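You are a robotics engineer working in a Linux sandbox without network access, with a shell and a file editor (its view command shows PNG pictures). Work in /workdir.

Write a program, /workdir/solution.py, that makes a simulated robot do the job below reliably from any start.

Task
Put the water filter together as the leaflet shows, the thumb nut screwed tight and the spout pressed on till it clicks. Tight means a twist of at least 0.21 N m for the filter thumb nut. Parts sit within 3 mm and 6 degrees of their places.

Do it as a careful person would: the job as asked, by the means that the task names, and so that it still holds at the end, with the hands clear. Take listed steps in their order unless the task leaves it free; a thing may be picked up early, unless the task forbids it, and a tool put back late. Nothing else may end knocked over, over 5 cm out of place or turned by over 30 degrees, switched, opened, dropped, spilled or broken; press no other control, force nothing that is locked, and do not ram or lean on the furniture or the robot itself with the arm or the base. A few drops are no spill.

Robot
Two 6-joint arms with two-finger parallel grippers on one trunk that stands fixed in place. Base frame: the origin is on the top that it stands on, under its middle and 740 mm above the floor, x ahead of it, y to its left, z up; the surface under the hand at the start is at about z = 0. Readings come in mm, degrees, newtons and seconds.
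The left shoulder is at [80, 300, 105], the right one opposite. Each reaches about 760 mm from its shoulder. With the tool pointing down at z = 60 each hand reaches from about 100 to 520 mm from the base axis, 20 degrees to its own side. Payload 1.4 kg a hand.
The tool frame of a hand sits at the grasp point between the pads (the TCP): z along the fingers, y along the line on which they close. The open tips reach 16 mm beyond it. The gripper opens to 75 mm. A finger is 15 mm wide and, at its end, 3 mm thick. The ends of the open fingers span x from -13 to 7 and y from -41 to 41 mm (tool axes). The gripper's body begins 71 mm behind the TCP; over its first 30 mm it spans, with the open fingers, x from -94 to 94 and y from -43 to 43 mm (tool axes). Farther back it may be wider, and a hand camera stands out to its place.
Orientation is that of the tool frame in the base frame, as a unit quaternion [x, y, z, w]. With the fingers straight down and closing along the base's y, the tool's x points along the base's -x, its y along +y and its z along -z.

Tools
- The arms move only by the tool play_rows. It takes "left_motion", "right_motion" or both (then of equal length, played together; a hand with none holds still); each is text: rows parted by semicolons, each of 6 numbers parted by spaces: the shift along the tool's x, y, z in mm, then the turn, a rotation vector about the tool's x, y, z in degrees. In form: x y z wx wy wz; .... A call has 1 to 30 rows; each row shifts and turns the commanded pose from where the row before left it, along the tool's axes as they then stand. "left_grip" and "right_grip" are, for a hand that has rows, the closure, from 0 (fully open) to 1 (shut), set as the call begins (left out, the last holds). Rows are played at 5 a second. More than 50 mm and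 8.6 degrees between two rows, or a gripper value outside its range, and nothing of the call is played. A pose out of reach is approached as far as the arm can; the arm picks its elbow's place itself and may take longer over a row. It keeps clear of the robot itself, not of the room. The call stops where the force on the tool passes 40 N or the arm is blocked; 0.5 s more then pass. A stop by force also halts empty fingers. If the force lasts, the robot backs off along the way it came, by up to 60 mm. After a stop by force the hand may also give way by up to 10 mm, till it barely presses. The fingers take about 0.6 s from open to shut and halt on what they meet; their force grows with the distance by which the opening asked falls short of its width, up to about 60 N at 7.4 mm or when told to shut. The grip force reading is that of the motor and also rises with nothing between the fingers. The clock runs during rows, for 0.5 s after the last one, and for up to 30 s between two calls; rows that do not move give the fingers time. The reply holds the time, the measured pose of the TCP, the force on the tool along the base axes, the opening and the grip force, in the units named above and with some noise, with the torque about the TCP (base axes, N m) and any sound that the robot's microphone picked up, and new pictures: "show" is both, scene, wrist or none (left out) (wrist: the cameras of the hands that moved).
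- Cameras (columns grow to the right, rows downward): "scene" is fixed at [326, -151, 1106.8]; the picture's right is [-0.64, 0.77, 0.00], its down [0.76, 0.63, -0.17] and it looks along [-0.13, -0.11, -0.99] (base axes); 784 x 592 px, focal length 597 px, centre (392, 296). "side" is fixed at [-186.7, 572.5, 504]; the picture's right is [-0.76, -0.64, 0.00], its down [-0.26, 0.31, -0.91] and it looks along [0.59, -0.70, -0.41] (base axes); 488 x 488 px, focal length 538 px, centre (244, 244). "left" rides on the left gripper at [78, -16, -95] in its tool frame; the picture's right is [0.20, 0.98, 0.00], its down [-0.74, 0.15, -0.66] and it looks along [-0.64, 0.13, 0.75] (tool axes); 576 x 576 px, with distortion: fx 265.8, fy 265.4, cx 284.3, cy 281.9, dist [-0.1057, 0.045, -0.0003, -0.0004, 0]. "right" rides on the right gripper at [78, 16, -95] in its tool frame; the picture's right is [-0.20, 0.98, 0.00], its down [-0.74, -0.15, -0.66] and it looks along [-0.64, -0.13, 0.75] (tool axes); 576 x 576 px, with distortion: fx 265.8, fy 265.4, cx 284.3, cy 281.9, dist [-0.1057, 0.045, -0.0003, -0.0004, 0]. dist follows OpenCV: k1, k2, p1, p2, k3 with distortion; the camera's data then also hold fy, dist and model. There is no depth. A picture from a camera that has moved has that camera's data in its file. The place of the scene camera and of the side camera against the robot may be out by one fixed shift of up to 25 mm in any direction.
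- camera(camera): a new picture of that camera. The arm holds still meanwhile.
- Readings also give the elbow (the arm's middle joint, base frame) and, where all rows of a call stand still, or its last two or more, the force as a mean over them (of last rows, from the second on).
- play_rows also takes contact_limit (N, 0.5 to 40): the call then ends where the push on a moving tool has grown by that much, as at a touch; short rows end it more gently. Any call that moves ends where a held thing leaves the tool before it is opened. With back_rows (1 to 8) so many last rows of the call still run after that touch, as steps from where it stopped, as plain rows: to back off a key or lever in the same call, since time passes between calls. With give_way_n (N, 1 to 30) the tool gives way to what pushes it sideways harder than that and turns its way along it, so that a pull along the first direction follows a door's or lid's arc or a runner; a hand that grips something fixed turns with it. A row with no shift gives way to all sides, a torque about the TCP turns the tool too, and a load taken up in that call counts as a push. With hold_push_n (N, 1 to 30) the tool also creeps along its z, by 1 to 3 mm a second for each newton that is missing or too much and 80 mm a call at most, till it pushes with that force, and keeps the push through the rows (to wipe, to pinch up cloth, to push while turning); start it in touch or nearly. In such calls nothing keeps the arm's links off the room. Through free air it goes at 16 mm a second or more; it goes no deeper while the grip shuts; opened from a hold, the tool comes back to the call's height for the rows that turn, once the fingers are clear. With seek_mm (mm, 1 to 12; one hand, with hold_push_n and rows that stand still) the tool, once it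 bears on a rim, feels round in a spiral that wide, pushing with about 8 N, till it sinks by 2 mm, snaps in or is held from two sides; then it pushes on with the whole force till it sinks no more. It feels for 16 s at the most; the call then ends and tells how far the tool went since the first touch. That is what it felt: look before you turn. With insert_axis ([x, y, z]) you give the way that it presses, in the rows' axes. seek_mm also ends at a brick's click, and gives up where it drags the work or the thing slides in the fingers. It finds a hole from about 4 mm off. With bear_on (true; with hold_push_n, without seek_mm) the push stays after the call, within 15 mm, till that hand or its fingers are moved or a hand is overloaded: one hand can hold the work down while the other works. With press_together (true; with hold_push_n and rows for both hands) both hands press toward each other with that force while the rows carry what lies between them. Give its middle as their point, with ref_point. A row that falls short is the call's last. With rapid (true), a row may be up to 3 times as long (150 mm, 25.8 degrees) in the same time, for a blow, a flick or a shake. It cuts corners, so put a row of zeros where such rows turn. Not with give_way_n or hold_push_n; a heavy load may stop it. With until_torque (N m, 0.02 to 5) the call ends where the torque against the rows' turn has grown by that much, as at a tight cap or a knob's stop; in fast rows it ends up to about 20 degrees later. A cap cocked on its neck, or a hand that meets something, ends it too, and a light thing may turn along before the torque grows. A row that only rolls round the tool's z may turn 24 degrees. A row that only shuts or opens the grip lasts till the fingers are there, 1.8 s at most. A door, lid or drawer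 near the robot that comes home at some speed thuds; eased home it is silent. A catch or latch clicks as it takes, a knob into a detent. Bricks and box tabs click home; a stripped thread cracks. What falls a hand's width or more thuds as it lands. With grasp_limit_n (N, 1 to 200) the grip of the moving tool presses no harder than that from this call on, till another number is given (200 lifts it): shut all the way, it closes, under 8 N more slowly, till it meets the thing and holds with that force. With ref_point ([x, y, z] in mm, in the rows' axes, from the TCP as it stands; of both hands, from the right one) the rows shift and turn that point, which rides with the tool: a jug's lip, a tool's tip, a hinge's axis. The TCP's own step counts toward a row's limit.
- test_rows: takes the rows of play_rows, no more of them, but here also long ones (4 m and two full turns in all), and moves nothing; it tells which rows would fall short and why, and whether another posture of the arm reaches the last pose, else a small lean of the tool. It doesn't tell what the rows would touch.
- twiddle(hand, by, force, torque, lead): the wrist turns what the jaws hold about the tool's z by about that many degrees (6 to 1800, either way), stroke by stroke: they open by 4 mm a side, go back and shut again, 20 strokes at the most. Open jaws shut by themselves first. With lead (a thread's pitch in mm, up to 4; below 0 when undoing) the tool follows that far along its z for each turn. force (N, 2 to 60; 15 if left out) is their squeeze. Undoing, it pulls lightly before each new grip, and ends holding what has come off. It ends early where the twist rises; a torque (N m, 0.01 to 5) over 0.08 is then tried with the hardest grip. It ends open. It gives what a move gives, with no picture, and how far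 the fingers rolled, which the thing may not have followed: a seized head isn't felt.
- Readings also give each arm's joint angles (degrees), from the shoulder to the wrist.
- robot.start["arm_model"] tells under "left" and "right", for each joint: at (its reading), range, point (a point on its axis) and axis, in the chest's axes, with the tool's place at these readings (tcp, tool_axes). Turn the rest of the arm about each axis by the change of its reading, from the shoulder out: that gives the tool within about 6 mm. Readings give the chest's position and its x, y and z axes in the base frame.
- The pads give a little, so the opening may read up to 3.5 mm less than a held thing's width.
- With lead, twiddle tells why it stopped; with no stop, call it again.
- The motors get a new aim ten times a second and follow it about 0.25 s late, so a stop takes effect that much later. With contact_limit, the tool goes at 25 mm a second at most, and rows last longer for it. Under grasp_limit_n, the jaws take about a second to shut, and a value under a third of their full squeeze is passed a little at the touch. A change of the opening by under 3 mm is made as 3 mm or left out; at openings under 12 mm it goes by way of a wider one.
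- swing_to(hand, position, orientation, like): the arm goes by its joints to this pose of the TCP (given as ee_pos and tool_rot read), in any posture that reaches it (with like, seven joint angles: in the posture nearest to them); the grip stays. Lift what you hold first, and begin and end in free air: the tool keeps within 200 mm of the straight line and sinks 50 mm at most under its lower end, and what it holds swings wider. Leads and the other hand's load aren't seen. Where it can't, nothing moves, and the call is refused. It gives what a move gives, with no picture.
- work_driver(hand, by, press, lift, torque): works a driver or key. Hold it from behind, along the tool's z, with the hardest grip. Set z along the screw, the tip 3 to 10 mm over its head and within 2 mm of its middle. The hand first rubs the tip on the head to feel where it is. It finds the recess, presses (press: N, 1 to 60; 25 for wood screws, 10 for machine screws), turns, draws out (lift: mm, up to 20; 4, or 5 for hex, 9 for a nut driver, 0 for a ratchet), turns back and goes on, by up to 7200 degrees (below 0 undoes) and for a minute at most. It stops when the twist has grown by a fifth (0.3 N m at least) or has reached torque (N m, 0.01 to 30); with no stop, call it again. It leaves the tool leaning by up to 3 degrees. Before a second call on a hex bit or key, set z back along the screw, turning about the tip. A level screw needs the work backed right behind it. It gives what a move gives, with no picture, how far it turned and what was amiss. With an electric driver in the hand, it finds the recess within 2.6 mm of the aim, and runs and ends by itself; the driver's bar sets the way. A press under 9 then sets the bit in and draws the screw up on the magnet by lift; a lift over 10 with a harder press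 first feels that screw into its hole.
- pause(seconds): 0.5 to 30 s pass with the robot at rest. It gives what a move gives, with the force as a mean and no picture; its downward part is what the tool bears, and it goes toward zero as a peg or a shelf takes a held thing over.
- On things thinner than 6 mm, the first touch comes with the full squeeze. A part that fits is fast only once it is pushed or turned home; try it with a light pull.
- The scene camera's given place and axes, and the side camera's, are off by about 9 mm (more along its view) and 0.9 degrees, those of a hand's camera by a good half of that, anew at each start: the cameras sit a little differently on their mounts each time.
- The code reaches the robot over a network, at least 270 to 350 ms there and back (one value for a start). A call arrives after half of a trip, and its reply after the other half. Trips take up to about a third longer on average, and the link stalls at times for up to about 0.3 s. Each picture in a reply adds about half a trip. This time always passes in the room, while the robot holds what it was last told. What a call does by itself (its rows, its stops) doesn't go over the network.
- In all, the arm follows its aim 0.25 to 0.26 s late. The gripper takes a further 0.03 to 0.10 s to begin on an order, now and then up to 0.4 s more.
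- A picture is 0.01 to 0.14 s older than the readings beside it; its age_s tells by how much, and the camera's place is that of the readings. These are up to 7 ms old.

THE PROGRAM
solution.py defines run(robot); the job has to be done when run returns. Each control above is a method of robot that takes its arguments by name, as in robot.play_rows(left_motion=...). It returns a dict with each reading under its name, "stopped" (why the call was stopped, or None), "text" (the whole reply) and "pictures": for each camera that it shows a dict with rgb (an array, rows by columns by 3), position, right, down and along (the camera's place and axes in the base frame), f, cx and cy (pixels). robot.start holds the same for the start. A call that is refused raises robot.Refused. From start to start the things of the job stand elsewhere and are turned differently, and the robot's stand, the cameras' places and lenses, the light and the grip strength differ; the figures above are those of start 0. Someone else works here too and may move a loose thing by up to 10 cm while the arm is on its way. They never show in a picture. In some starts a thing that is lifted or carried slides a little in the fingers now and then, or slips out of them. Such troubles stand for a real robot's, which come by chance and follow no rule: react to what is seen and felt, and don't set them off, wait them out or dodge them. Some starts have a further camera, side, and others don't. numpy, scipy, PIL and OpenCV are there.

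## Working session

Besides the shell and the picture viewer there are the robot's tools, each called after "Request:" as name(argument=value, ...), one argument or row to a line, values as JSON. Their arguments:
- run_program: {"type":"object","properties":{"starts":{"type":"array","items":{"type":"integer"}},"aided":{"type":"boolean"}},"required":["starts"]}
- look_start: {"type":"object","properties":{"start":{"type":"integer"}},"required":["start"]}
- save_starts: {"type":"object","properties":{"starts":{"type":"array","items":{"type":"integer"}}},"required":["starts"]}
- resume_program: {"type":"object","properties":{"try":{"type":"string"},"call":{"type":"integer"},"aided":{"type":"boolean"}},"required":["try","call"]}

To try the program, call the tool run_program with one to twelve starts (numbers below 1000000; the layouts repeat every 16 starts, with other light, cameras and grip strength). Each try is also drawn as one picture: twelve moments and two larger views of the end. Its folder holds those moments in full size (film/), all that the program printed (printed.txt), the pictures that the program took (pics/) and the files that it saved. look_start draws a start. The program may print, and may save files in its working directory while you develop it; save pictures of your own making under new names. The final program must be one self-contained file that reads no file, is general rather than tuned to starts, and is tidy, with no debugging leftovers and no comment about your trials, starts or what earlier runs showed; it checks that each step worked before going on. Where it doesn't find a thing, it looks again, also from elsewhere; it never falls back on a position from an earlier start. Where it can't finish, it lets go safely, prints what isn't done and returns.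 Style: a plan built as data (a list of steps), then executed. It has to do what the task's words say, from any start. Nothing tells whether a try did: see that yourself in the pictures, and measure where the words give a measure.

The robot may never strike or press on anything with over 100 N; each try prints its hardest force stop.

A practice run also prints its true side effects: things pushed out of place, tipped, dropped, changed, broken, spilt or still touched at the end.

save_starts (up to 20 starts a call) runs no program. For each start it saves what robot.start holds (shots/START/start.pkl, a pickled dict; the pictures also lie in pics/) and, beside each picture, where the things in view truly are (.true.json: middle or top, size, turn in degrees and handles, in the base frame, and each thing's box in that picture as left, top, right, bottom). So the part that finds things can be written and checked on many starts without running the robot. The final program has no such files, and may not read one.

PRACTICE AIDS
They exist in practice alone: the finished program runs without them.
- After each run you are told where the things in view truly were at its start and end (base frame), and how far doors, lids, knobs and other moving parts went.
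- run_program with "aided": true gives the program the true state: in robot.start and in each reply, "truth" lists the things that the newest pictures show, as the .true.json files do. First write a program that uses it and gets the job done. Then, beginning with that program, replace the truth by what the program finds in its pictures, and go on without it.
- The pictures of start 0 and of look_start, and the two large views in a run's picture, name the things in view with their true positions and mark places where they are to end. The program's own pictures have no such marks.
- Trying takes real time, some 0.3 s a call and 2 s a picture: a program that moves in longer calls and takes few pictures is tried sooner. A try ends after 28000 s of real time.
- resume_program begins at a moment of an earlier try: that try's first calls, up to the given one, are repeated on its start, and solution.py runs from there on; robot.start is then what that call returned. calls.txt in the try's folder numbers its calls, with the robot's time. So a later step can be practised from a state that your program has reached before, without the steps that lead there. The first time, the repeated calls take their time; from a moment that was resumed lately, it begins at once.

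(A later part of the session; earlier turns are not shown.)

```bash
cd /workdir && cat src/f_arm.py
```

```text
# ---------------------------------------------------------------- arms

class Trouble(Exception):
    """A step cannot be done."""


class Mishap(Trouble):
    """A step went wrong in a way that a new attempt may put right."""


class Arm:
    """One arm: where its hand truly is, and how to lead its joints through their friction."""

    BAND = np.array([0.48, 0.38, 1.07, 1.2, 0.8, 0.8])
    BAND_PER_LOAD = np.array([0.0, 0.14, 0.0, 0.0, 1.6, 0.0])
    SAG = np.array([0.0, 0.07, 0.22, 0.28, 0.48, 0.0])
    LASH = np.array([0.18, 0.05, 0.03, 0.06, 0.2, 0.05])
    SLACK = np.array([0.07, 0.04, 0.04, 0.08, 0.1, 0.1])
    STIFFNESS = np.array([80.0, 80.0, 80.0, 30.0, 30.0, 30.0])

    def __init__(self, robot, belief, name):
        self.robot, self.belief, self.name = robot, belief, name
        self.side = 1 if name == "left" else -1
        self.stand = np.round(robot.start["chest position"]) + [60.0, 300.0 * self.side, 0.0]
        self.foot = Frame(belief, Pose(turn(EY, -0.6), self.stand), [8.0, 4.0, 2.0, 0.35, 0.7, 0.05])
        self.errors = np.array([np.zeros(6), self.SAG, self.LASH, np.zeros(6)])
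        belief.join(self, np.r_[0.6, 0.8, 1.2, 2.0, 1.8, 2.8, 0.4 * self.SAG, 0.5 * self.LASH, self.SLACK])
        self.bias, self.drag, self.lean = np.zeros((3, 6))
        self.doubt = np.diag(np.repeat([0.0, 0.3, 0.15], 6) ** 2)
        self.restart(robot.start, 0.2)
        mount = self.read_pose.inverse() * told_pose(robot.start["pictures"][name])
        self.camera = Frame(belief, mount, [4.5, 3.5, 5.0, 0.35, 0.35, 0.35], self)
        self.fingers = Thing(belief, "fingers", Pose(), np.zeros(6), self, finger_shape(OPEN, self.side))
        self.held, self.other, self.finger_looks, self.parked, self.heard = None, None, 0, False, ""

    # -- the true pose

    def shift(self, step):
        self.errors += step.reshape(4, 6)
        self.links = None

    def terms(self, q, lean):
        """What each row of `errors` is multiplied by: offset, sag, backlash and slack."""
        return np.array([np.ones(6), Kinematics.loads(q), -lean, np.ones(6)])

    def angles(self):
        return self.q + np.sum(self.errors * self.terms(self.q, self.lean), 0)

    def linkage(self):
        if self.links is None:
            self.links = Kinematics.linkage(self.angles())
        return self.links

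    @property
    def pose(self):
        return self.foot.pose * self.linkage()[2]

    def jacobian(self):
        points, axes, tool = self.linkage()
        turned = self.foot.pose.axes
        joints = np.vstack([turned @ np.radians(np.cross(axes, tool.origin - points)).T, turned @ axes.T])
        result = levered(self.foot.jacobian(), turned @ tool.origin)
        result[:, self.slots] = np.hstack([joints * term for term in self.terms(self.q, self.lean)])
        return result

    def aim(self, pose):
        """The motor angles at which the tool truly has this pose."""
        links = Kinematics.inverse(self.foot.pose.inverse() * pose)
        return links - np.sum(self.errors * self.terms(links, np.zeros(6)), 0)

    def reached(self, q):
        """The true pose of the tool at these motor angles."""
        return self.foot.pose * Kinematics.forward(q + np.sum(self.errors * self.terms(q, np.zeros(6)), 0))

    def trimmed(self, goal, point, tilt=0.8, yaw=6.0):
        """A pose close to the goal that asks no joint for a step too small to free it.

        `point` is the spot of the tool that matters most; `tilt` and `yaw` are the degrees
        that count as much as a third of a millimetre there.
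        """
        want, have = Kinematics.inverse(self.foot.pose.inverse() * goal), self.angles()
        points, axes, tool = Kinematics.linkage(want)
        effect = np.vstack([np.radians(np.cross(axes, tool(point) - points)).T * 3.0, axes.T / [[tilt], [tilt], [yaw]]])
        choices = []
        for moving in map(np.array, product((False, True), repeat=6)):
            miss = have - want
            miss[moving] = np.linalg.lstsq(effect[:, moving], -effect[:, ~moving] @ miss[~moving], rcond=None)[0]
            if np.all(np.abs(want + miss - have)[moving] > 0.3):
                choices.append((np.sum((effect @ miss) ** 2) + np.sum((0.15 * effect[:, moving]) ** 2), want + miss))
        return self.foot.pose * Kinematics.forward(min(choices, key=lambda choice: choice[0])[1])

    # -- driving

    def read(self, reply):
        self.reply = dict(reply, pictures=dict(reply.get("pictures") or {}))
        self.read_pose = Pose(Rotation.from_quat(reply[self.name + "_tool_rot"]).as_matrix(), reply[self.name + "_ee_pos"])
        self.gap = reply[self.name + "_finger_gap"]
        self.force = np.array(reply[self.name + "_ft_force"], float)
        self.torque = np.array(reply[self.name + "_torque"], float)
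        self.q = Kinematics.inverse(Pose(self.read_pose.axes, self.read_pose.origin - self.stand))
        self.links = None

    def moved(self, reply):
        """Take in the reply to a call that may have moved the arm."""
        before = self.q
        self.read(reply)
        self.heard += str(reply.get("heard", ""))
        travel = self.q - before
        self.lean = np.clip(self.lean + travel / 0.25, -1.0, 1.0)
        keep = np.exp(-np.abs(travel) / 6.0 - 0.03)
        self.errors[3] *= keep
        self.belief.loosen(self.slots[18:], self.SLACK * np.sqrt(1 - keep ** 2), keep)

    def send(self, commands, grip=None, **options):
        """Play a list of commanded joint angles as rows; tell whether all were played."""
        poses = [Kinematics.forward(q) for q in [self.command] + list(commands)]
        steps = [a.inverse() * b for a, b in zip(poses, poses[1:])]
        options[self.name + "_motion"] = "; ".join(
            " ".join("%.3f" % v for v in np.r_[step.origin, rotvec(step.axes)]) for step in steps)
        if grip is not None:
            options[self.name + "_grip"] = float(np.clip(1.0 - grip / OPEN, 0.0, 1.0))
        self.moved(self.robot.play_rows(**options))
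        self.command = np.array(commands[-1])
        stop = self.reply["stopped"] or next((value for key, value in self.reply.items() if "out of reach" in key), None)
        if stop:
            for arm in (self, self.other):
                arm.restart(self.reply, 0.6)
            if "until_torque" not in options:
                raise Mishap("the %s arm was stopped (%s)" % (self.name, stop))
        return not stop

    def restart(self, reply, spread):
        """Take the commanded pose to be the measured one, give or take some degrees a joint."""
        self.read(reply)
        self.command, twists = self.q.copy(), Kinematics.twists(self.q)
        self.doubt[:6] = self.doubt[:, :6] = 0.0
        self.doubt[:6, :6] = twists @ twists.T * spread ** 2

    def band(self, q):
        """By how much a command has to lead each joint to move it against its friction."""
        return self.BAND + self.BAND_PER_LOAD * np.abs(Kinematics.loads(q)) + self.drag

    def learn(self, sense, stuck, travel):
        """Update the commanded pose, and the joints' bias and drag, from those last led in `sense`."""
        self.doubt += np.diag(np.r_[np.zeros(6), 3.0, 10.0, 10.0, 10.0, 3.0, 3.0, np.ones(6)]) * 1e-4 * min(travel + 3.0, 25.0)
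        rows = np.c_[np.linalg.inv(Kinematics.twists(self.q)), np.eye(6), np.diag(sense)][sense != 0.0]
        miss = (self.command - self.q - self.bias - sense * (self.band(self.q) + 0.15 * stuck))[sense != 0.0]
        scatter = rows @ self.doubt @ rows.T
        gain = self.doubt @ rows.T @ np.linalg.inv(scatter + np.diag(0.04 + 0.01 * miss ** 2 / (0.04 + np.diag(scatter))))
        twist, bias, drag = (gain @ miss).reshape(3, 6)
        self.doubt -= gain @ rows @ self.doubt
        self.command = Kinematics.inverse(Pose().nudged(-twist) * Kinematics.forward(self.command))
        self.bias, self.drag = self.bias + bias, np.clip(self.drag + drag, -0.6 * self.BAND, 1.5 * self.BAND)

    def follow(self, path, wait=0, rest=3, free=np.inf, **options):
        """Take the joints through a list of angles, leading each by its dead band.

        The bands are learnt from moves that end within `free` mm, and so have met nothing.
        """
        start = self.q.copy()
        commands, sense, run = [], np.zeros(6), np.zeros(6)
        last = start - self.errors[2] * self.lean
        for q in path:
            moving = np.abs(q - last) > 0.08
            now = np.where(moving, np.sign(q - last), sense)
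            run = np.where(now == sense, run, 0.0) + np.abs(q - last) * moving
            sense, last = now, np.where(moving, q, last)
            lead = np.where(sense, q + sense * (self.band(q) + self.errors[2]), start)
            commands.append(np.clip(lead + self.bias, Kinematics.LOW + 0.3, Kinematics.HIGH - 0.3))
        commands = [self.command] * wait + self.spaced(commands, 2.8 if options.get("rapid") else 1.0) + [commands[-1]] * rest
        whole, self.parked = True, False
        while whole and commands:
            count = len(commands) if len(commands) <= 30 else 26
            whole, commands = self.send(commands[:count], **options), commands[count:]
        if whole and np.linalg.norm(self.reached(path[-1])(TIPS) - self.pose(TIPS)) < free:
            self.learn(sense * (run > 0.2), np.abs(self.q - start) < 0.1, np.abs(self.q - start).max())
        return whole

    def spaced(self, commands, pace=1.0):
        """The same commands with further ones between them, so that no row is too long."""
        result, last = [], self.command
        for q in commands:
            step = Kinematics.forward(q).minus(Kinematics.forward(last))
            count = int(max(np.linalg.norm(step[:3]) / 42.0, np.linalg.norm(step[3:]) / 7.5, np.abs(q - last).max() / 9.0) / pace) + 1
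            result += [last + (q - last) * (k + 1) / count for k in range(count)]
            last = q
        return result

    def line(self, start, end, speed):
        """Joint angles along a straight line, a set for each row, slowing down toward the end."""
        step = end.minus(start)
        count = int(max(np.linalg.norm(step[:3]) / speed, np.linalg.norm(step[3:]) / 6.0)) + 1
        shares = [(k + 1) / count for k in range(count - 1)] + [1 - 0.35 / count, 1 - 0.1 / count, 1.0]
        return [self.aim(start.nudged(step * share)) for share in shares]

    def glide(self, pose, speed=20.0, **options):
        if Kinematics.margin(self.aim(pose)) < -3.0:
            raise Mishap("the %s arm does not reach far enough" % self.name)
        return self.follow(self.line(self.pose, pose, speed), **options)

    def settle(self, goal, point, within):
        """Bring a point of the tool to its place in a pose, correcting what a first move leaves over."""
        for _ in range(3):
            self.glide(self.trimmed(goal, point), 8.0, free=8.0)
            if np.linalg.norm((self.pose(point) - goal(point)) / within) < 1.0:
                break

    def grip(self, width, rows=5, **options):
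        return self.send([self.command] * rows, grip=width, **options)

    def bearing_down(self, q, force):
        """The motor angles that press the fingertips straight down with a force, against something at `q`."""
        points, axes, tool = Kinematics.linkage(q)
        levers = np.cross(axes, tool(TIPS) - points)[:, 2] / 1000.0
        return q - np.degrees(force * levers / self.STIFFNESS)

    def balls(self, pose):
        """The arm with its tool at a pose, as balls (x, y, z, radius) in the room."""
        joints = self.foot.pose(Kinematics.linkage(self.aim(pose))[0][[0, 2, 3]])
        links = np.vstack([np.linspace(joints[0], joints[1], 5), np.linspace(joints[1], joints[2], 6)])
        hand = hand_balls(self.gap, self.side)[::3]
        return np.vstack([np.c_[links, np.full(len(links), 50.0)], np.c_[pose(hand[:, :3]), hand[:, 3] + 10.0]])
```

```bash
cd /workdir && cat src/g_cell.py
```

```text
# ---------------------------------------------------------------- the work place

TABLE = np.array([[80.0, -800.0], [540.0, 750.0]])
ON_RIBS = ("ring", "disc")
ON_TABLE = ("tray", "base")
FAINT = ("sleeve", "spout")
PARKING = {"left": 26.0, "right": -70.0}


def thing_balls(thing):
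    """A held thing as small balls along its edges, in its holder's axes."""
    middles = thing.shape.pieces[::3, :3]
    return np.c_[thing.local(middles), np.abs(thing.shape.pieces[::3, 6])]


def room_to(thing, points):
    """How far each point is from a thing."""
    local = thing.pose.inverse()(points)
    if thing.kind == "tray":
        out = np.max(np.abs(local[:, :2]) - [111.0, 131.0], 1)
        rim = np.hypot(np.maximum(np.abs(out) - 4.0, 0.0), np.maximum(local[:, 2] - 19.0, 0.0))
        return np.where(out < 0.0, np.minimum(rim, local[:, 2] - TRAY_FLOOR), rim)
    if thing.kind == "ribs":
        return np.linalg.norm(np.maximum(np.abs(np.abs(local) - [9.0, 0.0, 0.0]) - [1.5, 28.0, RIBS], 0.0), axis=1)
    x, inner, outer, low, high = np.array(thing.shape.tubes + thing.shape.hull).T[:, :, None]
    out, up = np.hypot(local[:, 0] - x, local[:, 1]) - outer, np.maximum(local[:, 2] - high, low - local[:, 2])
    return np.min(np.hypot(np.maximum(out, 0.0), np.maximum(up, 0.0)) + np.minimum(np.maximum(out, up), 0.0), 0)


def self_room(q, balls):
    """How far the hand's balls are from the arm's own foot and upper arm."""
    elbow, _, tool = Kinematics.chain(q)
    points, room = tool(balls[:, :3]), np.inf
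    for start, end, radius in ((-105.0 * EZ, np.zeros(3), 58.0), (20.0 * heading(q[0]), elbow, 50.0)):
        share = np.clip((points - start) @ (end - start) / np.sum((end - start) ** 2), 0.0, 1.0)
        room = min(room, np.min(np.linalg.norm(points - start - np.outer(share, end - start), axis=1) - balls[:, 3]) - radius)
    return room


class Cell:
    """The robot and the things around it: looking, and getting about without touching."""

    WANTED = (("tray", "tray", "base"),
              ("ring", "disc", "disc", "disc", "carbon cartridge", "resin cartridge", "mineral cartridge", "lid", "nut"),
              ("sleeve",), ("spout",))

    def __init__(self, robot):
        self.robot, self.belief = robot, Belief()
        self.arms = [Arm(robot, self.belief, name) for name in ("left", "right")]
        self.arms[0].other, self.arms[1].other = self.arms[::-1]
        self.scene = Frame(self.belief, told_pose(robot.start["pictures"]["scene"]), [18.0, 18.0, 20.0, 0.8, 0.8, 0.8])
        self.resting = {arm.name: arm.balls(self.roost(arm, PARKING[arm.name])) for arm in self.arms}
        self.things = []
        self.unseen = [Thing(self.belief, kind, Pose(), np.zeros(6)) for kind in sum(self.WANTED, ())]

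    def all(self, kind):
        return [thing for thing in self.things if thing.kind == kind]

    # -- looking

    def picture(self, arm):
        """A new view from a hand's camera, with the hand itself left out."""
        arm.send([arm.command], show="wrist")
        view = View(arm.reply["pictures"].pop(arm.name), arm.camera)
        if arm.gap > OPEN - 1.0 and arm.finger_looks < 4:
            absorb(self.belief, view, [arm.fingers], [])
            arm.finger_looks += arm.fingers.found
        for block in hand_blocks(arm.gap):
            view.block(arm.camera.local.inverse()(block))
        view.in_front = arm.held if arm.gap > 28.0 else None
        return view

    def look(self, arm):
        """Bring all that a hand's camera shows up to date."""
        view = self.picture(arm)
        self.belief.loosen(arm.slots[:6], np.full(6, 0.02))
        loose = [thing for thing in self.things if not thing.parent]
        for thing in loose:
            thing.loosen(lying(0.15, 0.05 * thing.shape.turned, 0.6 if thing.kind == "spout" else 0.03))
        absorb(self.belief, view, [thing for thing in self.things if thing.kind != "ribs"], self.things)
        for thing in loose:
            riders = [other for other in self.things if other.parent is thing and other.shown > 0.25]
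            thing.found |= 2 * sum(other.found for other in riders) > len(riders)
            if thing.found:
                self.confirm(thing)
            elif thing.shown > 0.6 or sum(other.shown for other in riders) > 1.2:
                thing.doubt()
        self.gather(view)
        return view

    def overview(self):
        """Search the scene camera's picture, with the arms left out."""
        view = View(self.robot.camera(camera="scene")["pictures"]["scene"], self.scene)
        cube = np.mgrid[-1:2:2, -1:2:2, -1:2:2].reshape(3, -1).T
        for arm in self.arms:
            joints = arm.foot.pose(arm.linkage()[0][[0, 2, 3]])
            for a, b in zip(joints, [*joints[1:], arm.pose.origin]):
                view.block(self.scene.pose.inverse()(np.vstack([a + 35.0 * cube, b + 35.0 * cube])))
        self.gather(view)
        return view

    def confirm(self, thing):
        """Note that a close look has shown a thing; a ring or disc is first seen on its two ribs."""
        if thing.kind in ON_RIBS and not thing.confirmed and thing.pose.origin[2] > RIBS - 2.0:
            tray = min(self.all("tray"), key=lambda tray: np.linalg.norm(tray.pose.origin - thing.pose.origin))
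            place = Pose(None, at_height(tray.pose.inverse()(thing.pose.origin), 0.0))
            self.things.append(Thing(self.belief, "ribs", place, np.zeros(6), tray))
        thing.confirmed, thing.doubted = True, False

    # -- searching

    def on_tray(self, points, margin=0.0):
        return np.any([np.all(np.abs(tray.pose.inverse()(points)[..., :2]) < np.array([108.0, 128.0]) - margin, -1)
                       for tray in self.all("tray")] or [np.zeros(points.shape[:-1], bool)], 0)

    def places(self, thing, points):
        """The places over these points of the table at which a thing could stand."""
        laid_out = not thing.confirmed and thing.kind not in ON_TABLE
        free = self.on_tray(points, 8.0) if laid_out else np.ones(len(points), bool)
        z = np.where(self.on_tray(points) & (thing.kind not in ON_TABLE), RIBS if laid_out and thing.kind in ON_RIBS else TRAY_FLOOR, 0.0)
        for other in self.things:
            apart = np.linalg.norm((points - other.pose.origin)[:, :2], axis=1)
            if other.kind == "ribs" and thing.kind not in ON_TABLE:
                z[apart < 12.0] = RIBS
            elif other is not thing and not other.parent and not other.doubted and (other.kind == "tray") == (thing.kind == "tray"):
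                free &= apart > 0.85 * (other.shape.radius + thing.shape.radius)
        return (points * [1.0, 1.0, 0.0] + np.outer(z, EZ))[free]

    def traces(self, thing, view):
        """Good sightings of a thing; the clear sleeve and the shiny spout take several close views."""
        views, least = [view], 0.42
        if thing.kind in FAINT:
            if view.camera is self.scene:
                return []
            views = thing.clues = (thing.clues + [view])[-3:]
            least = {"sleeve": (0.52, 0.42, 0.4), "spout": (1.0, 0.48, 0.44)}[thing.kind][len(views) - 1]
        known = [other for other in self.things if other.standing() and not other.doubted and thing.kind not in ON_TABLE]
        low, high = thing.pose.origin + np.array([[-thing.stray], [thing.stray]]) if thing.confirmed else TABLE
        shape = SHAPES["plate"] if thing.kind == "base" and any(other.parent is thing for other in self.things) else thing.shape
        found = sightings([unexplained(each, known) for each in views], shape, low, high, lambda points: self.places(thing, points))
        return [(score, pose) for score, pose in found if score > least]

    def gather(self, view):
        """Search a view for what has not been seen yet or is no longer where it was; the clearest first."""
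        for kinds in self.WANTED:
            sought = [thing for thing in self.unseen + [thing for thing in self.things if thing.doubted] if thing.kind in kinds]
            offers = [(score, thing, pose) for thing in sought for score, pose in self.traces(thing, view)]
            for score, thing, pose in sorted(offers, key=lambda offer: -offer[0]):
                if thing in sought and len(self.places(thing, pose.origin[None])):
                    sought.remove(thing)
                    self.adopt(view, thing, pose)
                    note("spotted", thing.kind, "%.2f" % score, thing.pose.origin, "%.0f" % bearing(thing.pose.axes[:, 0]))

    def adopt(self, view, thing, pose):
        """Take a thing to be where a search of this view has shown it."""
        thing.put(pose, lying(60.0, 20.0 * thing.shape.turned))
        if thing in self.unseen:
            self.unseen.remove(thing)
            self.things.append(thing)
        self.belief.cover, _ = refine(self.belief, view, [thing], self.things, self.belief.cover,
                                      np.zeros(len(self.belief.cover)), (1.3, 1.0, 0.8))
        thing.loosen(lying(0.3, 0.3 * thing.shape.turned) * np.linalg.norm(view.eye.origin - pose.origin) / view.focal[0])
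        thing.doubted, thing.clues = False, []

    def lookouts(self, thing):
        """Take one view after another in which a thing may show: near its last place, then all round."""
        centres = [tray.pose.origin for tray in self.all("tray")]
        if thing.confirmed:
            last = at_height(thing.pose.origin, 20.0)
            centres = [last] + [last + 0.8 * thing.stray * heading(a) for a in range(0, 360, 60)]
        holder = next((arm for arm in self.arms if arm.held), None)
        for k, centre in enumerate(centres):
            for swing in (0.0, 60.0, -60.0) if k == 0 or not thing.confirmed else (0.0,):
                yield self.inspect(centre, swing, holder)
            yield self.overview()
        for arm in [holder] if holder else self.arms:
            for out in (-40.0, -10.0, 20.0):
                self.perch(arm, out * arm.side)
                yield self.overview()
                yield self.look(arm)

    def hunt(self, thing):
        """Look from here and there till a thing is found."""
        views = self.lookouts(thing)
        while thing in self.unseen or thing.doubted:
            if next(views, "none left") == "none left":
                raise Trouble("the %s is nowhere to be seen" % thing.kind)

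    # -- getting about

    def clearance(self, arm, pose, gap=None, skip=()):
        """The least distance of the hand, and of what it holds, from the table, the things and the other arm."""
        balls = hand_balls(arm.gap if gap is None else gap, arm.side)
        if arm.held and arm.held not in skip:
            balls = np.vstack([balls, thing_balls(arm.held)])
        points = pose(balls[:, :3])
        room = np.minimum(points[:, 2], np.linalg.norm(points[:, :2], axis=1) - 55.0)
        for thing in self.things:
            if thing.standing() and thing not in skip:
                room = np.minimum(room, room_to(thing, points))
        others = self.resting[arm.other.name]
        room = np.minimum(room, np.min(np.linalg.norm(points[:, None] - others[:, :3], axis=2) - others[:, 3], 1) - 45.0)
        return np.min(room - balls[:, 3])

    def ease(self, arm, pose):
        """Degrees to the nearest joint stop at a pose, or less where the hand nears its own arm."""
        q = arm.aim(pose)
        return min(Kinematics.margin(q), self_room(q, hand_balls(OPEN, arm.side)[::2]) / 2.0)

    def raised(self, arm, pose, z):
        """The pose lifted to a height, leaning outward as far as the wrist needs there."""
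        across = heading(bearing(pose.origin - arm.stand) - 90.0)
        poses = [Pose(turn(across, lean) @ pose.axes, at_height(pose.origin, max(z, pose.origin[2]))) for lean in range(0, 60, 2)]
        return max(poses, key=lambda each: min(Kinematics.margin(arm.aim(each)), 3.5))

    def route(self, arm, goal):
        """Joint angles that take the hand to a pose, no higher over the things than is needed."""
        start, routes, balls = arm.pose, [], hand_balls(OPEN, arm.side)[::2]
        enough = min(22.0, self.clearance(arm, start) - 1.5, self.clearance(arm, goal) - 1.5)
        for z in [0.0] + list(np.arange(max(min(start.origin[2], goal.origin[2]), 60.0) + 20.0, 330.0, 25.0)):
            first, last = (self.raised(arm, pose, z) if z > pose.origin[2] else pose for pose in (start, goal))
            a, b = arm.aim(first), arm.aim(last)
            if z > 0.0 and min(Kinematics.margin(a), Kinematics.margin(b)) < -3.0:
                continue
            count = int(max(np.abs(b - a).max() / 5.5, np.linalg.norm(last.origin - first.origin) / 32.0)) + 2
            middle = [a + (b - a) * share for share in np.sin(np.linspace(0, np.pi / 2, count + 3)[1:]) ** 2]
            path = ((arm.line(start, first, 25.0)[:-2] if first is not start else []) + middle
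                    + (arm.line(last, goal, 25.0) if last is not goal else []))
            room = min(min(self.clearance(arm, arm.reached(q)), self_room(q, balls) + 15.0) for q in path)
            routes.append((room, path))
            if room > enough:
                break
        return max(routes, key=lambda route: route[0])[1]

    def travel(self, arm, goal, **options):
        """Take the hand to a pose in free air, with the other arm out of the way."""
        if self.ease(arm, goal) < -3.0:
            raise Mishap("the %s arm does not reach far enough" % arm.name)
        self.park(arm.other)
        arm.follow(self.route(arm, goal), **options)

    def rise(self, arm, z=225.0):
        """Straight up out of whatever stands around the hand."""
        start = arm.pose
        if start.origin[2] < z - 5.0:
            count = int((z - start.origin[2]) / 16.0) + 2
            arm.follow([arm.aim(self.raised(arm, start, each)) for each in np.linspace(start.origin[2], z, count)[1:]])

    def roost(self, arm, out):
        return Pose(attitude(out, 28.0), at_height(arm.stand + 200.0 * heading(out), 250.0))

    def perch(self, arm, out):
        self.travel(arm, self.roost(arm, out))

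    def park(self, arm):
        if not arm.parked:
            arm.follow(self.route(arm, self.roost(arm, PARKING[arm.name])))
            arm.parked = True

    def vantage(self, arm, point, swing):
        """A pose from which the hand's camera looks down at a point, about `swing` off the way out from its arm."""
        choices, outward = [], bearing(point - arm.stand)
        for lean, roll, aside in product(np.arange(6.0, 52.0, 8.0), np.arange(-110.0, 111.0, 20.0), np.arange(-80.0, 81.0, 20.0)):
            axes = attitude(outward + aside, lean) @ turn(EZ, roll)
            eye = Pose(axes) * arm.camera.local
            for tilt, height in product((28.0, 18.0), (230.0, 185.0)):
                ray = eye.axes @ turn(EX, tilt) @ EZ
                pose = Pose(axes, point - eye.origin - ray * (point[2] - height - eye.origin[2]) / ray[2])
                twisted = abs(wrap(bearing(pose.origin - arm.stand) - outward - aside))
                choices.append((6.0 * ray[2] - tilt / 15.0 - height / 60.0 + abs(wrap(bearing(ray) - outward - swing)) / 20.0 + twisted / 40.0, pose))
        return next((pose for _, pose in sorted(choices, key=lambda choice: choice[0])
                     if self.ease(arm, pose) > 4.0 and self.clearance(arm, pose) > 20.0), None)

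    def inspect(self, point, swing=0.0, arm=None):
        """Look down at a point, with a hand that is busy or else with the one that suits best."""
        for arm in [arm] if arm else sorted(self.arms, key=lambda arm: abs(np.linalg.norm(point - arm.stand) - 400.0)):
            pose = self.vantage(arm, point, swing)
            if pose:
                self.travel(arm, pose)
                return self.look(arm)
        return None
```

```bash
cd /workdir && sed -n 1,290p src/h_job.py
```

```text
# ---------------------------------------------------------------- holds

class Grip:
    """How a kind of part is held: `holds` are poses of the tool in the part's axes, best first."""

    def __init__(self, width, spare, force, holds):
        self.width, self.open, self.force, self.holds = width, min(width + spare, OPEN), force, holds


def pinch(axes, point, depth=11.0):
    """The tool's pose with a point between the pads, `depth` beyond the TCP."""
    return Pose(axes, np.asarray(point, float) - axes @ [(depth - 15.0) / 2.0, 0.0, depth])


def round_grip(width, force, z, leans, depth=11.0):
    return Grip(width, 16.0, force, [pinch(attitude(0.0, lean), [0.0, 0.0, z], depth) for lean in leans])


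def spout_holds(leans):
    return [pinch(attitude(yaw, lean), [0.0, 0.0, 94.0]) for lean in leans for yaw in (0.0, 180.0)]


GRIPS = {
    "ring": Grip(4.0, 9.0, 15.0, [pinch(turn(EY, -lean) @ attitude(yaw, 0.0), [-26.0, 0.0, 2.0], 13.0)
                                  for lean in (25.0, 33.0) for yaw in (90.0, -90.0)]),
    "disc": round_grip(44.0, 36.0, 4.2, (16.0, 24.0, 32.0, 40.0), 13.5),
    "sleeve": round_grip(55.5, 15.0, 85.0, (26.0, 34.0, 42.0, 50.0)),
    "lid": round_grip(59.0, 40.0, 11.0, (14.0, 22.0, 30.0, 38.0)),
    "nut": round_grip(31.0, 40.0, 12.0, (12.0, 20.0, 28.0, 36.0)),
    "spout": Grip(7.4, 20.0, 45.0, spout_holds((18.0, 26.0, 34.0, 42.0))),
}
GRIPS.update({name + " cartridge": round_grip(44.0, 30.0, 20.0, (16.0, 24.0, 32.0, 40.0)) for name in ("carbon", "resin", "mineral")})
WIDE = ("ring", "sleeve")
ROD_TOP, ROD_SHOULDER = 164.0, 134.0
NIPPLE_TOP, SPOUT_SEAT = 39.0, 26.0
NUT_START, NUT_SEAT = 159.3, 152.0
TWIST = 0.31
PROBES = ((0.0, 0.0), (0.0, 0.0), (1.6, 0.0), (1.6, 180.0), (1.6, 90.0), (1.6, -90.0), (3.2, 0.0), (3.2, 180.0))


# ---------------------------------------------------------------- the job

class Job:
    """The steps of the work. Each checks its result and raises Trouble where that is wanting."""

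    def __init__(self, cell):
        self.cell = cell
        self.base = next(thing for thing in cell.unseen + cell.things if thing.kind == "base")
        self.arm, self.source, self.taken = cell.arms[0], None, None
        self.fitted, self.idle_twists = [], []

    def part(self, kind):
        """The next part of a kind, searched for if need be."""
        loose = [thing for thing in self.cell.all(kind) if thing not in self.fitted]
        loose.sort(key=lambda thing: thing.standing() * (1e4 * (thing.parent is None) + 1e4 * thing.doubted
                                                         + np.linalg.norm(thing.pose.origin - self.base.pose.origin)))
        thing = (loose + [thing for thing in self.cell.unseen if thing.kind == kind])[0]
        self.cell.hunt(thing)
        self.cell.hunt(self.base)
        return thing

    # -- choosing

    def spins(self, arm, hold, origins):
        """(cost, poses) for a round part upright at some places, with the hand leaning away from its arm first."""
        radial = bearing(origins[0] - arm.stand) - bearing(hold.axes[:, 2])
        return [(abs(aside) / 30.0, [Pose(turn(EZ, radial + aside), origin) for origin in origins])
                for aside in sorted(np.arange(-120.0, 121.0, 10.0), key=abs)]

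    def sources(self, thing, arm, hold):
        return [(0.0, [thing.pose])] if thing.shape.turned else self.spins(arm, hold, [thing.pose.origin])

    def targets(self, thing, arm, hold):
        if thing.kind == "spout":
            return [(abs(off) / 60.0, [self.base.pose * Pose(turn(EZ, off), [NIPPLE, 0.0, z]) for z in (NIPPLE_TOP + 20.0, SPOUT_SEAT)])
                    for off in sorted(np.arange(-120.0, 121.0, 10.0), key=abs)]
        return self.spins(arm, hold, [self.base.pose([0.0, 0.0, z]) for z in (ROD_TOP + 20.0, ROD_TOP - 8.0)])

    def stance(self, thing, arm, hold, options):
        """The merit of the best of some (cost, poses of a part) for a hold, and its first pose."""
        cell, grip, best = self.cell, GRIPS[thing.kind], (-np.inf, None)
        for cost, poses in options:
            if best[0] > 8.0 - cost:
                break
            merit = min(8.0, *(cell.ease(arm, pose * hold) for pose in poses))
            if merit > 0.0:
                merit = min(merit, 4.0 + 8.0 * min(cell.clearance(arm, pose * hold, gap, [thing])
                                                   for pose in poses for gap in (grip.open, grip.width)))
            best = max(best, (merit - cost * (merit > 0.0) * min(merit, 8.0) / 8.0, poses[0]), key=lambda pair: pair[0])
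        return best

    def choose(self, thing):
        """The arm for a part, and the tool's pose in the part's axes, that suit both picking and fitting."""
        choices = []
        for arm in self.cell.arms:
            for rank, hold in enumerate(GRIPS[thing.kind].holds):
                merit, pose = self.stance(thing, arm, hold, self.sources(thing, arm, hold))
                if merit > -3.0:
                    merit = min(merit, self.stance(thing, arm, hold, self.targets(thing, arm, hold))[0])
                choices.append((merit - 0.5 * rank * (merit > 0.0) * min(merit, 8.0) / 8.0, arm, thing.pose.inverse() * pose * hold))
        merit, arm, grasp = max(choices, key=lambda choice: choice[0])
        note("choose", thing.kind, arm.name, np.array([c[0] for c in choices]))
        if merit < -3.0:
            raise Trouble("no hand can get at the %s" % thing.kind)
        return arm, grasp

    # -- picking

    def approach(self, thing, arm, grasp):
        """Bring the open fingers round a part by sight."""
        cell, self.arm = self.cell, arm
        top = np.max(thing.pose(thing.shape.pieces[:, :3])[:, 2])
        clear = top - (thing.pose * grasp)([0.0, 0.0, 16.0])[2]
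        for lift, move in ((clear + 45.0, cell.travel), (clear + 8.0, Arm.glide)):
            goal = thing.pose * grasp
            move(arm, cell.raised(arm, goal, goal.origin[2] + lift), grip=GRIPS[thing.kind].open)
            cell.look(arm)
            if not thing.found and not thing.parent and not thing.doubted:
                cell.look(arm)
            moved = (thing.pose * grasp).minus(goal)
            if thing.doubted or self.base.doubted and thing.parent or np.linalg.norm(moved[:3]) > 12.0 or np.linalg.norm(moved[3:]) > 15.0:
                raise Mishap("the %s is not where it was" % thing.kind)
        arm.settle(thing.pose * grasp, TIPS, 1.7)
        note("at", arm.pose.minus(thing.pose * grasp))

    def seize(self, thing, grasp):
        """Shut the fingers; they centre the part and square it up between them."""
        arm, grip = self.arm, GRIPS[thing.kind]
        arm.grip(0.0, rows=8, grasp_limit_n=grip.force)
        note("gap", arm.gap)
        if not max(grip.width - 5.0, 0.8) < arm.gap < grip.width + 3.5:
            raise Mishap("the fingers did not get the %s" % thing.kind)
        self.source, self.taken = thing.pose, arm.pose
        aside = arm.pose.inverse()(thing.pose(grasp(TIPS)))[1]
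        yaw = arm.pose.minus(thing.pose * grasp)[5] * thing.shape.turned
        thing.put(thing.pose.nudged(np.r_[-aside * arm.pose.axes[:, 1], yaw * EZ]), np.zeros(6), arm)
        thing.loosen([0.7, 0.4, 0.6, 1.0, 1.0, 1.0] if thing.kind in FAINT else [1.0, 0.6, 0.8, 2.0, 3.0, 2.0], TIPS)
        arm.held = thing

    def pick(self, thing):
        if thing.kind == "spout" and not thing.parent:
            for swing in (55.0, -55.0):
                self.cell.inspect(thing.pose(50.0 * EZ), swing)
            self.cell.hunt(thing)
        arm, grasp = self.choose(thing)
        self.approach(thing, arm, grasp)
        self.seize(thing, grasp)
        arm.heard = arm.other.heard = ""
        if not self.threaded(thing):
            self.cell.rise(arm, arm.pose.origin[2] + 45.0)
        self.watch()
        note("in hand", thing.local.minus(grasp.inverse()), np.degrees(thing.pose.axes[:2, 2]))

    def holding(self):
        return self.arm.held and self.arm.gap > max(GRIPS[self.arm.held.kind].width - 9.0, 0.8)

    def askew(self):
        """Whether the held part has swung far round between the pads."""
        thing = self.arm.held
        return (self.taken.axes @ thing.local.axes)[2, 2] < np.cos(np.radians(45.0 if thing.kind == "spout" else 15.0))

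    def watch(self):
        """Look, allowing for the held part to have moved in the fingers; tell whether it shows."""
        arm, thing = self.arm, self.arm.held
        thing.loosen(np.array([0.5, 0.2, 0.5, 0.4, 1.5, 0.4]) * (0.4 if thing.kind in FAINT else 1.0), TIPS)
        view = self.cell.look(arm)
        if not self.holding():
            raise Mishap("the %s has slipped out" % thing.kind)
        if not thing.found or thing.match < 0.7:
            self.seek_in_hand(view)
        if self.askew():
            raise Mishap("the %s has turned in the fingers" % thing.kind)
        return thing.found

    def seek_in_hand(self, view):
        """Search for the held part where it may have slid or swung to between the pads."""
        arm, thing, belief = self.arm, self.arm.held, self.cell.belief
        slides = np.mgrid[-12:13:1.5, :1, -12:13:1.5].reshape(3, -1).T
        offers = []
        for angle in np.arange(-15.0, 16.0, 5.0) if thing.found else np.arange(-75.0, 76.0, 5.0):
            swung = Pose(turn(EY, angle), TIPS) * Pose(None, -TIPS) * thing.local
            axes, origins = arm.pose.axes @ swung.axes, arm.pose(swung.origin + slides)
            scores = likeness([view], thing.shape, axes, origins, 0.4, 72) - 0.004 * np.linalg.norm(slides, axis=1) - 0.001 * abs(angle)
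            offers.append((scores.max(), Pose(axes, origins[np.argmax(scores)])))
        before, cover, found, match = thing.local, belief.cover.copy(), thing.found, thing.match
        thing.put(max(offers, key=lambda offer: offer[0])[1], [1.5, 0.6, 1.5, 1.2, 3.0, 1.2], arm)
        absorb(belief, view, [thing], self.cell.things)
        note("slid?", thing.found, "%.2f -> %.2f" % (match, thing.match), thing.local.minus(before))
        needed = max(0.72, match + 0.25) if thing.kind in FAINT else max(0.62, match + 0.1)
        if thing.match < needed + 0.002 * np.linalg.norm(thing.local.minus(before)[3:]):
            thing.local, belief.cover, thing.found = before, cover, found

    # -- placing

    def axis(self, thing):
        """Where on the base a part goes, and the height of the pin that it goes onto."""
        return (NIPPLE, NIPPLE_TOP) if thing.kind == "spout" else (0.0, ROD_TOP)

    def offset(self, thing):
        """A part's place, measured from the foot of its pin in the base's axes."""
        return self.base.pose.inverse()(thing.pose.origin) - self.axis(thing)[0] * EX

    def astride(self, thing):
        return np.linalg.norm(self.offset(thing)[:2])

    def threaded(self, thing):
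        return (self.offset(thing)[2] < self.axis(thing)[1] - 2.0 and thing.pose.axes[2, 2] > np.cos(np.radians(14.0))
                and self.astride(thing) < (20.0 if thing.kind in WIDE else 6.0))

    def over(self, z, aside=0.0, axes=None):
        """The tool's pose with the held part upright on its pin's axis, its foot at a height."""
        thing = self.arm.held
        place = self.base.pose([self.axis(thing)[0], 0.0, z]) + aside
        return Pose(righted(thing.pose.axes) if axes is None else axes, place) * thing.local.inverse()

    def lower(self, z, aside=0.0, **options):
        """Take the held part along its pin's axis; tell how far above that height it has stayed."""
        arm = self.arm
        arm.glide(arm.trimmed(self.over(z, aside), arm.held.local.origin), 8.0, **options)
        note_offset(self, arm, z)
        return self.offset(arm.held)[2] - z

    def carry(self):
        """Bring the held part over its pin, following the base if that has been moved."""
        cell, arm, thing = self.cell, self.arm, self.arm.held
        for _ in range(4):
            cell.hunt(self.base)
            hold = thing.local.inverse()
            merit, pose = self.stance(thing, arm, hold, self.targets(thing, arm, hold))
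            if merit < -3.0:
                self.put_back()
                raise Mishap("the %s cannot be fitted as it is held" % thing.kind)
            cell.travel(arm, pose * hold)
            self.watch()
            if self.base.found and self.astride(thing) < 12.0:
                return
        raise Mishap("the base does not show under the %s" % thing.kind)

    def enter(self, z, slack):
        """Centre the held part over its pin, lower it to a height, and see that it has gone on."""
        arm, thing, top = self.arm, self.arm.held, self.axis(self.arm.held)[1]
        self.lower(top + 8.0)
        seen = self.watch()
        if self.base.doubted or self.astride(thing) > 8.0:
            raise Mishap("the %s is no longer over its place" % thing.kind)
        if self.astride(thing) > 0.7 or self.offset(thing)[2] > top + 9.0:
            arm.settle(self.over(top + 5.0), thing.local.origin, [0.9, 0.9, 4.0])
            note_offset(self, arm, "settled")
        down = self.slide(z, slack)
        if seen > self.watch() and thing.kind not in FAINT:
            self.put_back()
            raise Mishap("the %s no longer shows in the fingers" % thing.kind)
        if not down or not self.threaded(thing):
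            self.lift_off()
            raise Mishap("the %s has missed its pin" % thing.kind)

    def slide(self, z, slack):
        """Lower the held part to within `slack` of a height, centring it anew where it catches; tell whether it got there."""
        thing = self.arm.held
        sight = bearing(thing.pose.origin - self.arm.camera.pose.origin)
        for k, (far, way) in enumerate(PROBES):
            if k:
                self.lower(self.offset(thing)[2] + 6.0)
                self.watch()
            if z > self.offset(thing)[2] or self.lower(z, far * heading(sight + way), free=slack + 1.0) < slack:
                return True
        return False

    def lowest(self, seat):
        """The least height to which the hand can take the held part without meeting anything."""
        thing = self.arm.held
        return next((z for z in np.arange(seat, ROD_TOP - 9.0, 1.5)
                     if self.cell.ease(self.arm, self.over(z)) > 1.0
                     and self.cell.clearance(self.arm, self.over(z), GRIPS[thing.kind].open, [thing]) > 2.0), max(seat, ROD_TOP - 9.0))

    def let_go(self):
        arm, thing = self.arm, self.arm.held
        arm.grip(GRIPS[thing.kind].open)
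        arm.held = None
        return thing

    def expect(self, thing, z):
        """Take a part to rest on its pin at a height."""
        play = 1.5 if thing.kind in WIDE else 0.5
        pose = Pose(righted(thing.pose.axes), self.base.pose([self.axis(thing)[0], 0.0, z]))
        tilt = 2.0 if thing.kind == "spout" else 0.7
        thing.put(pose, [play, play, 1.0, tilt, tilt, 2.0 * thing.shape.turned], self.base)

    def lose(self, thing):
        """Take a part to have fallen somewhere near."""
```

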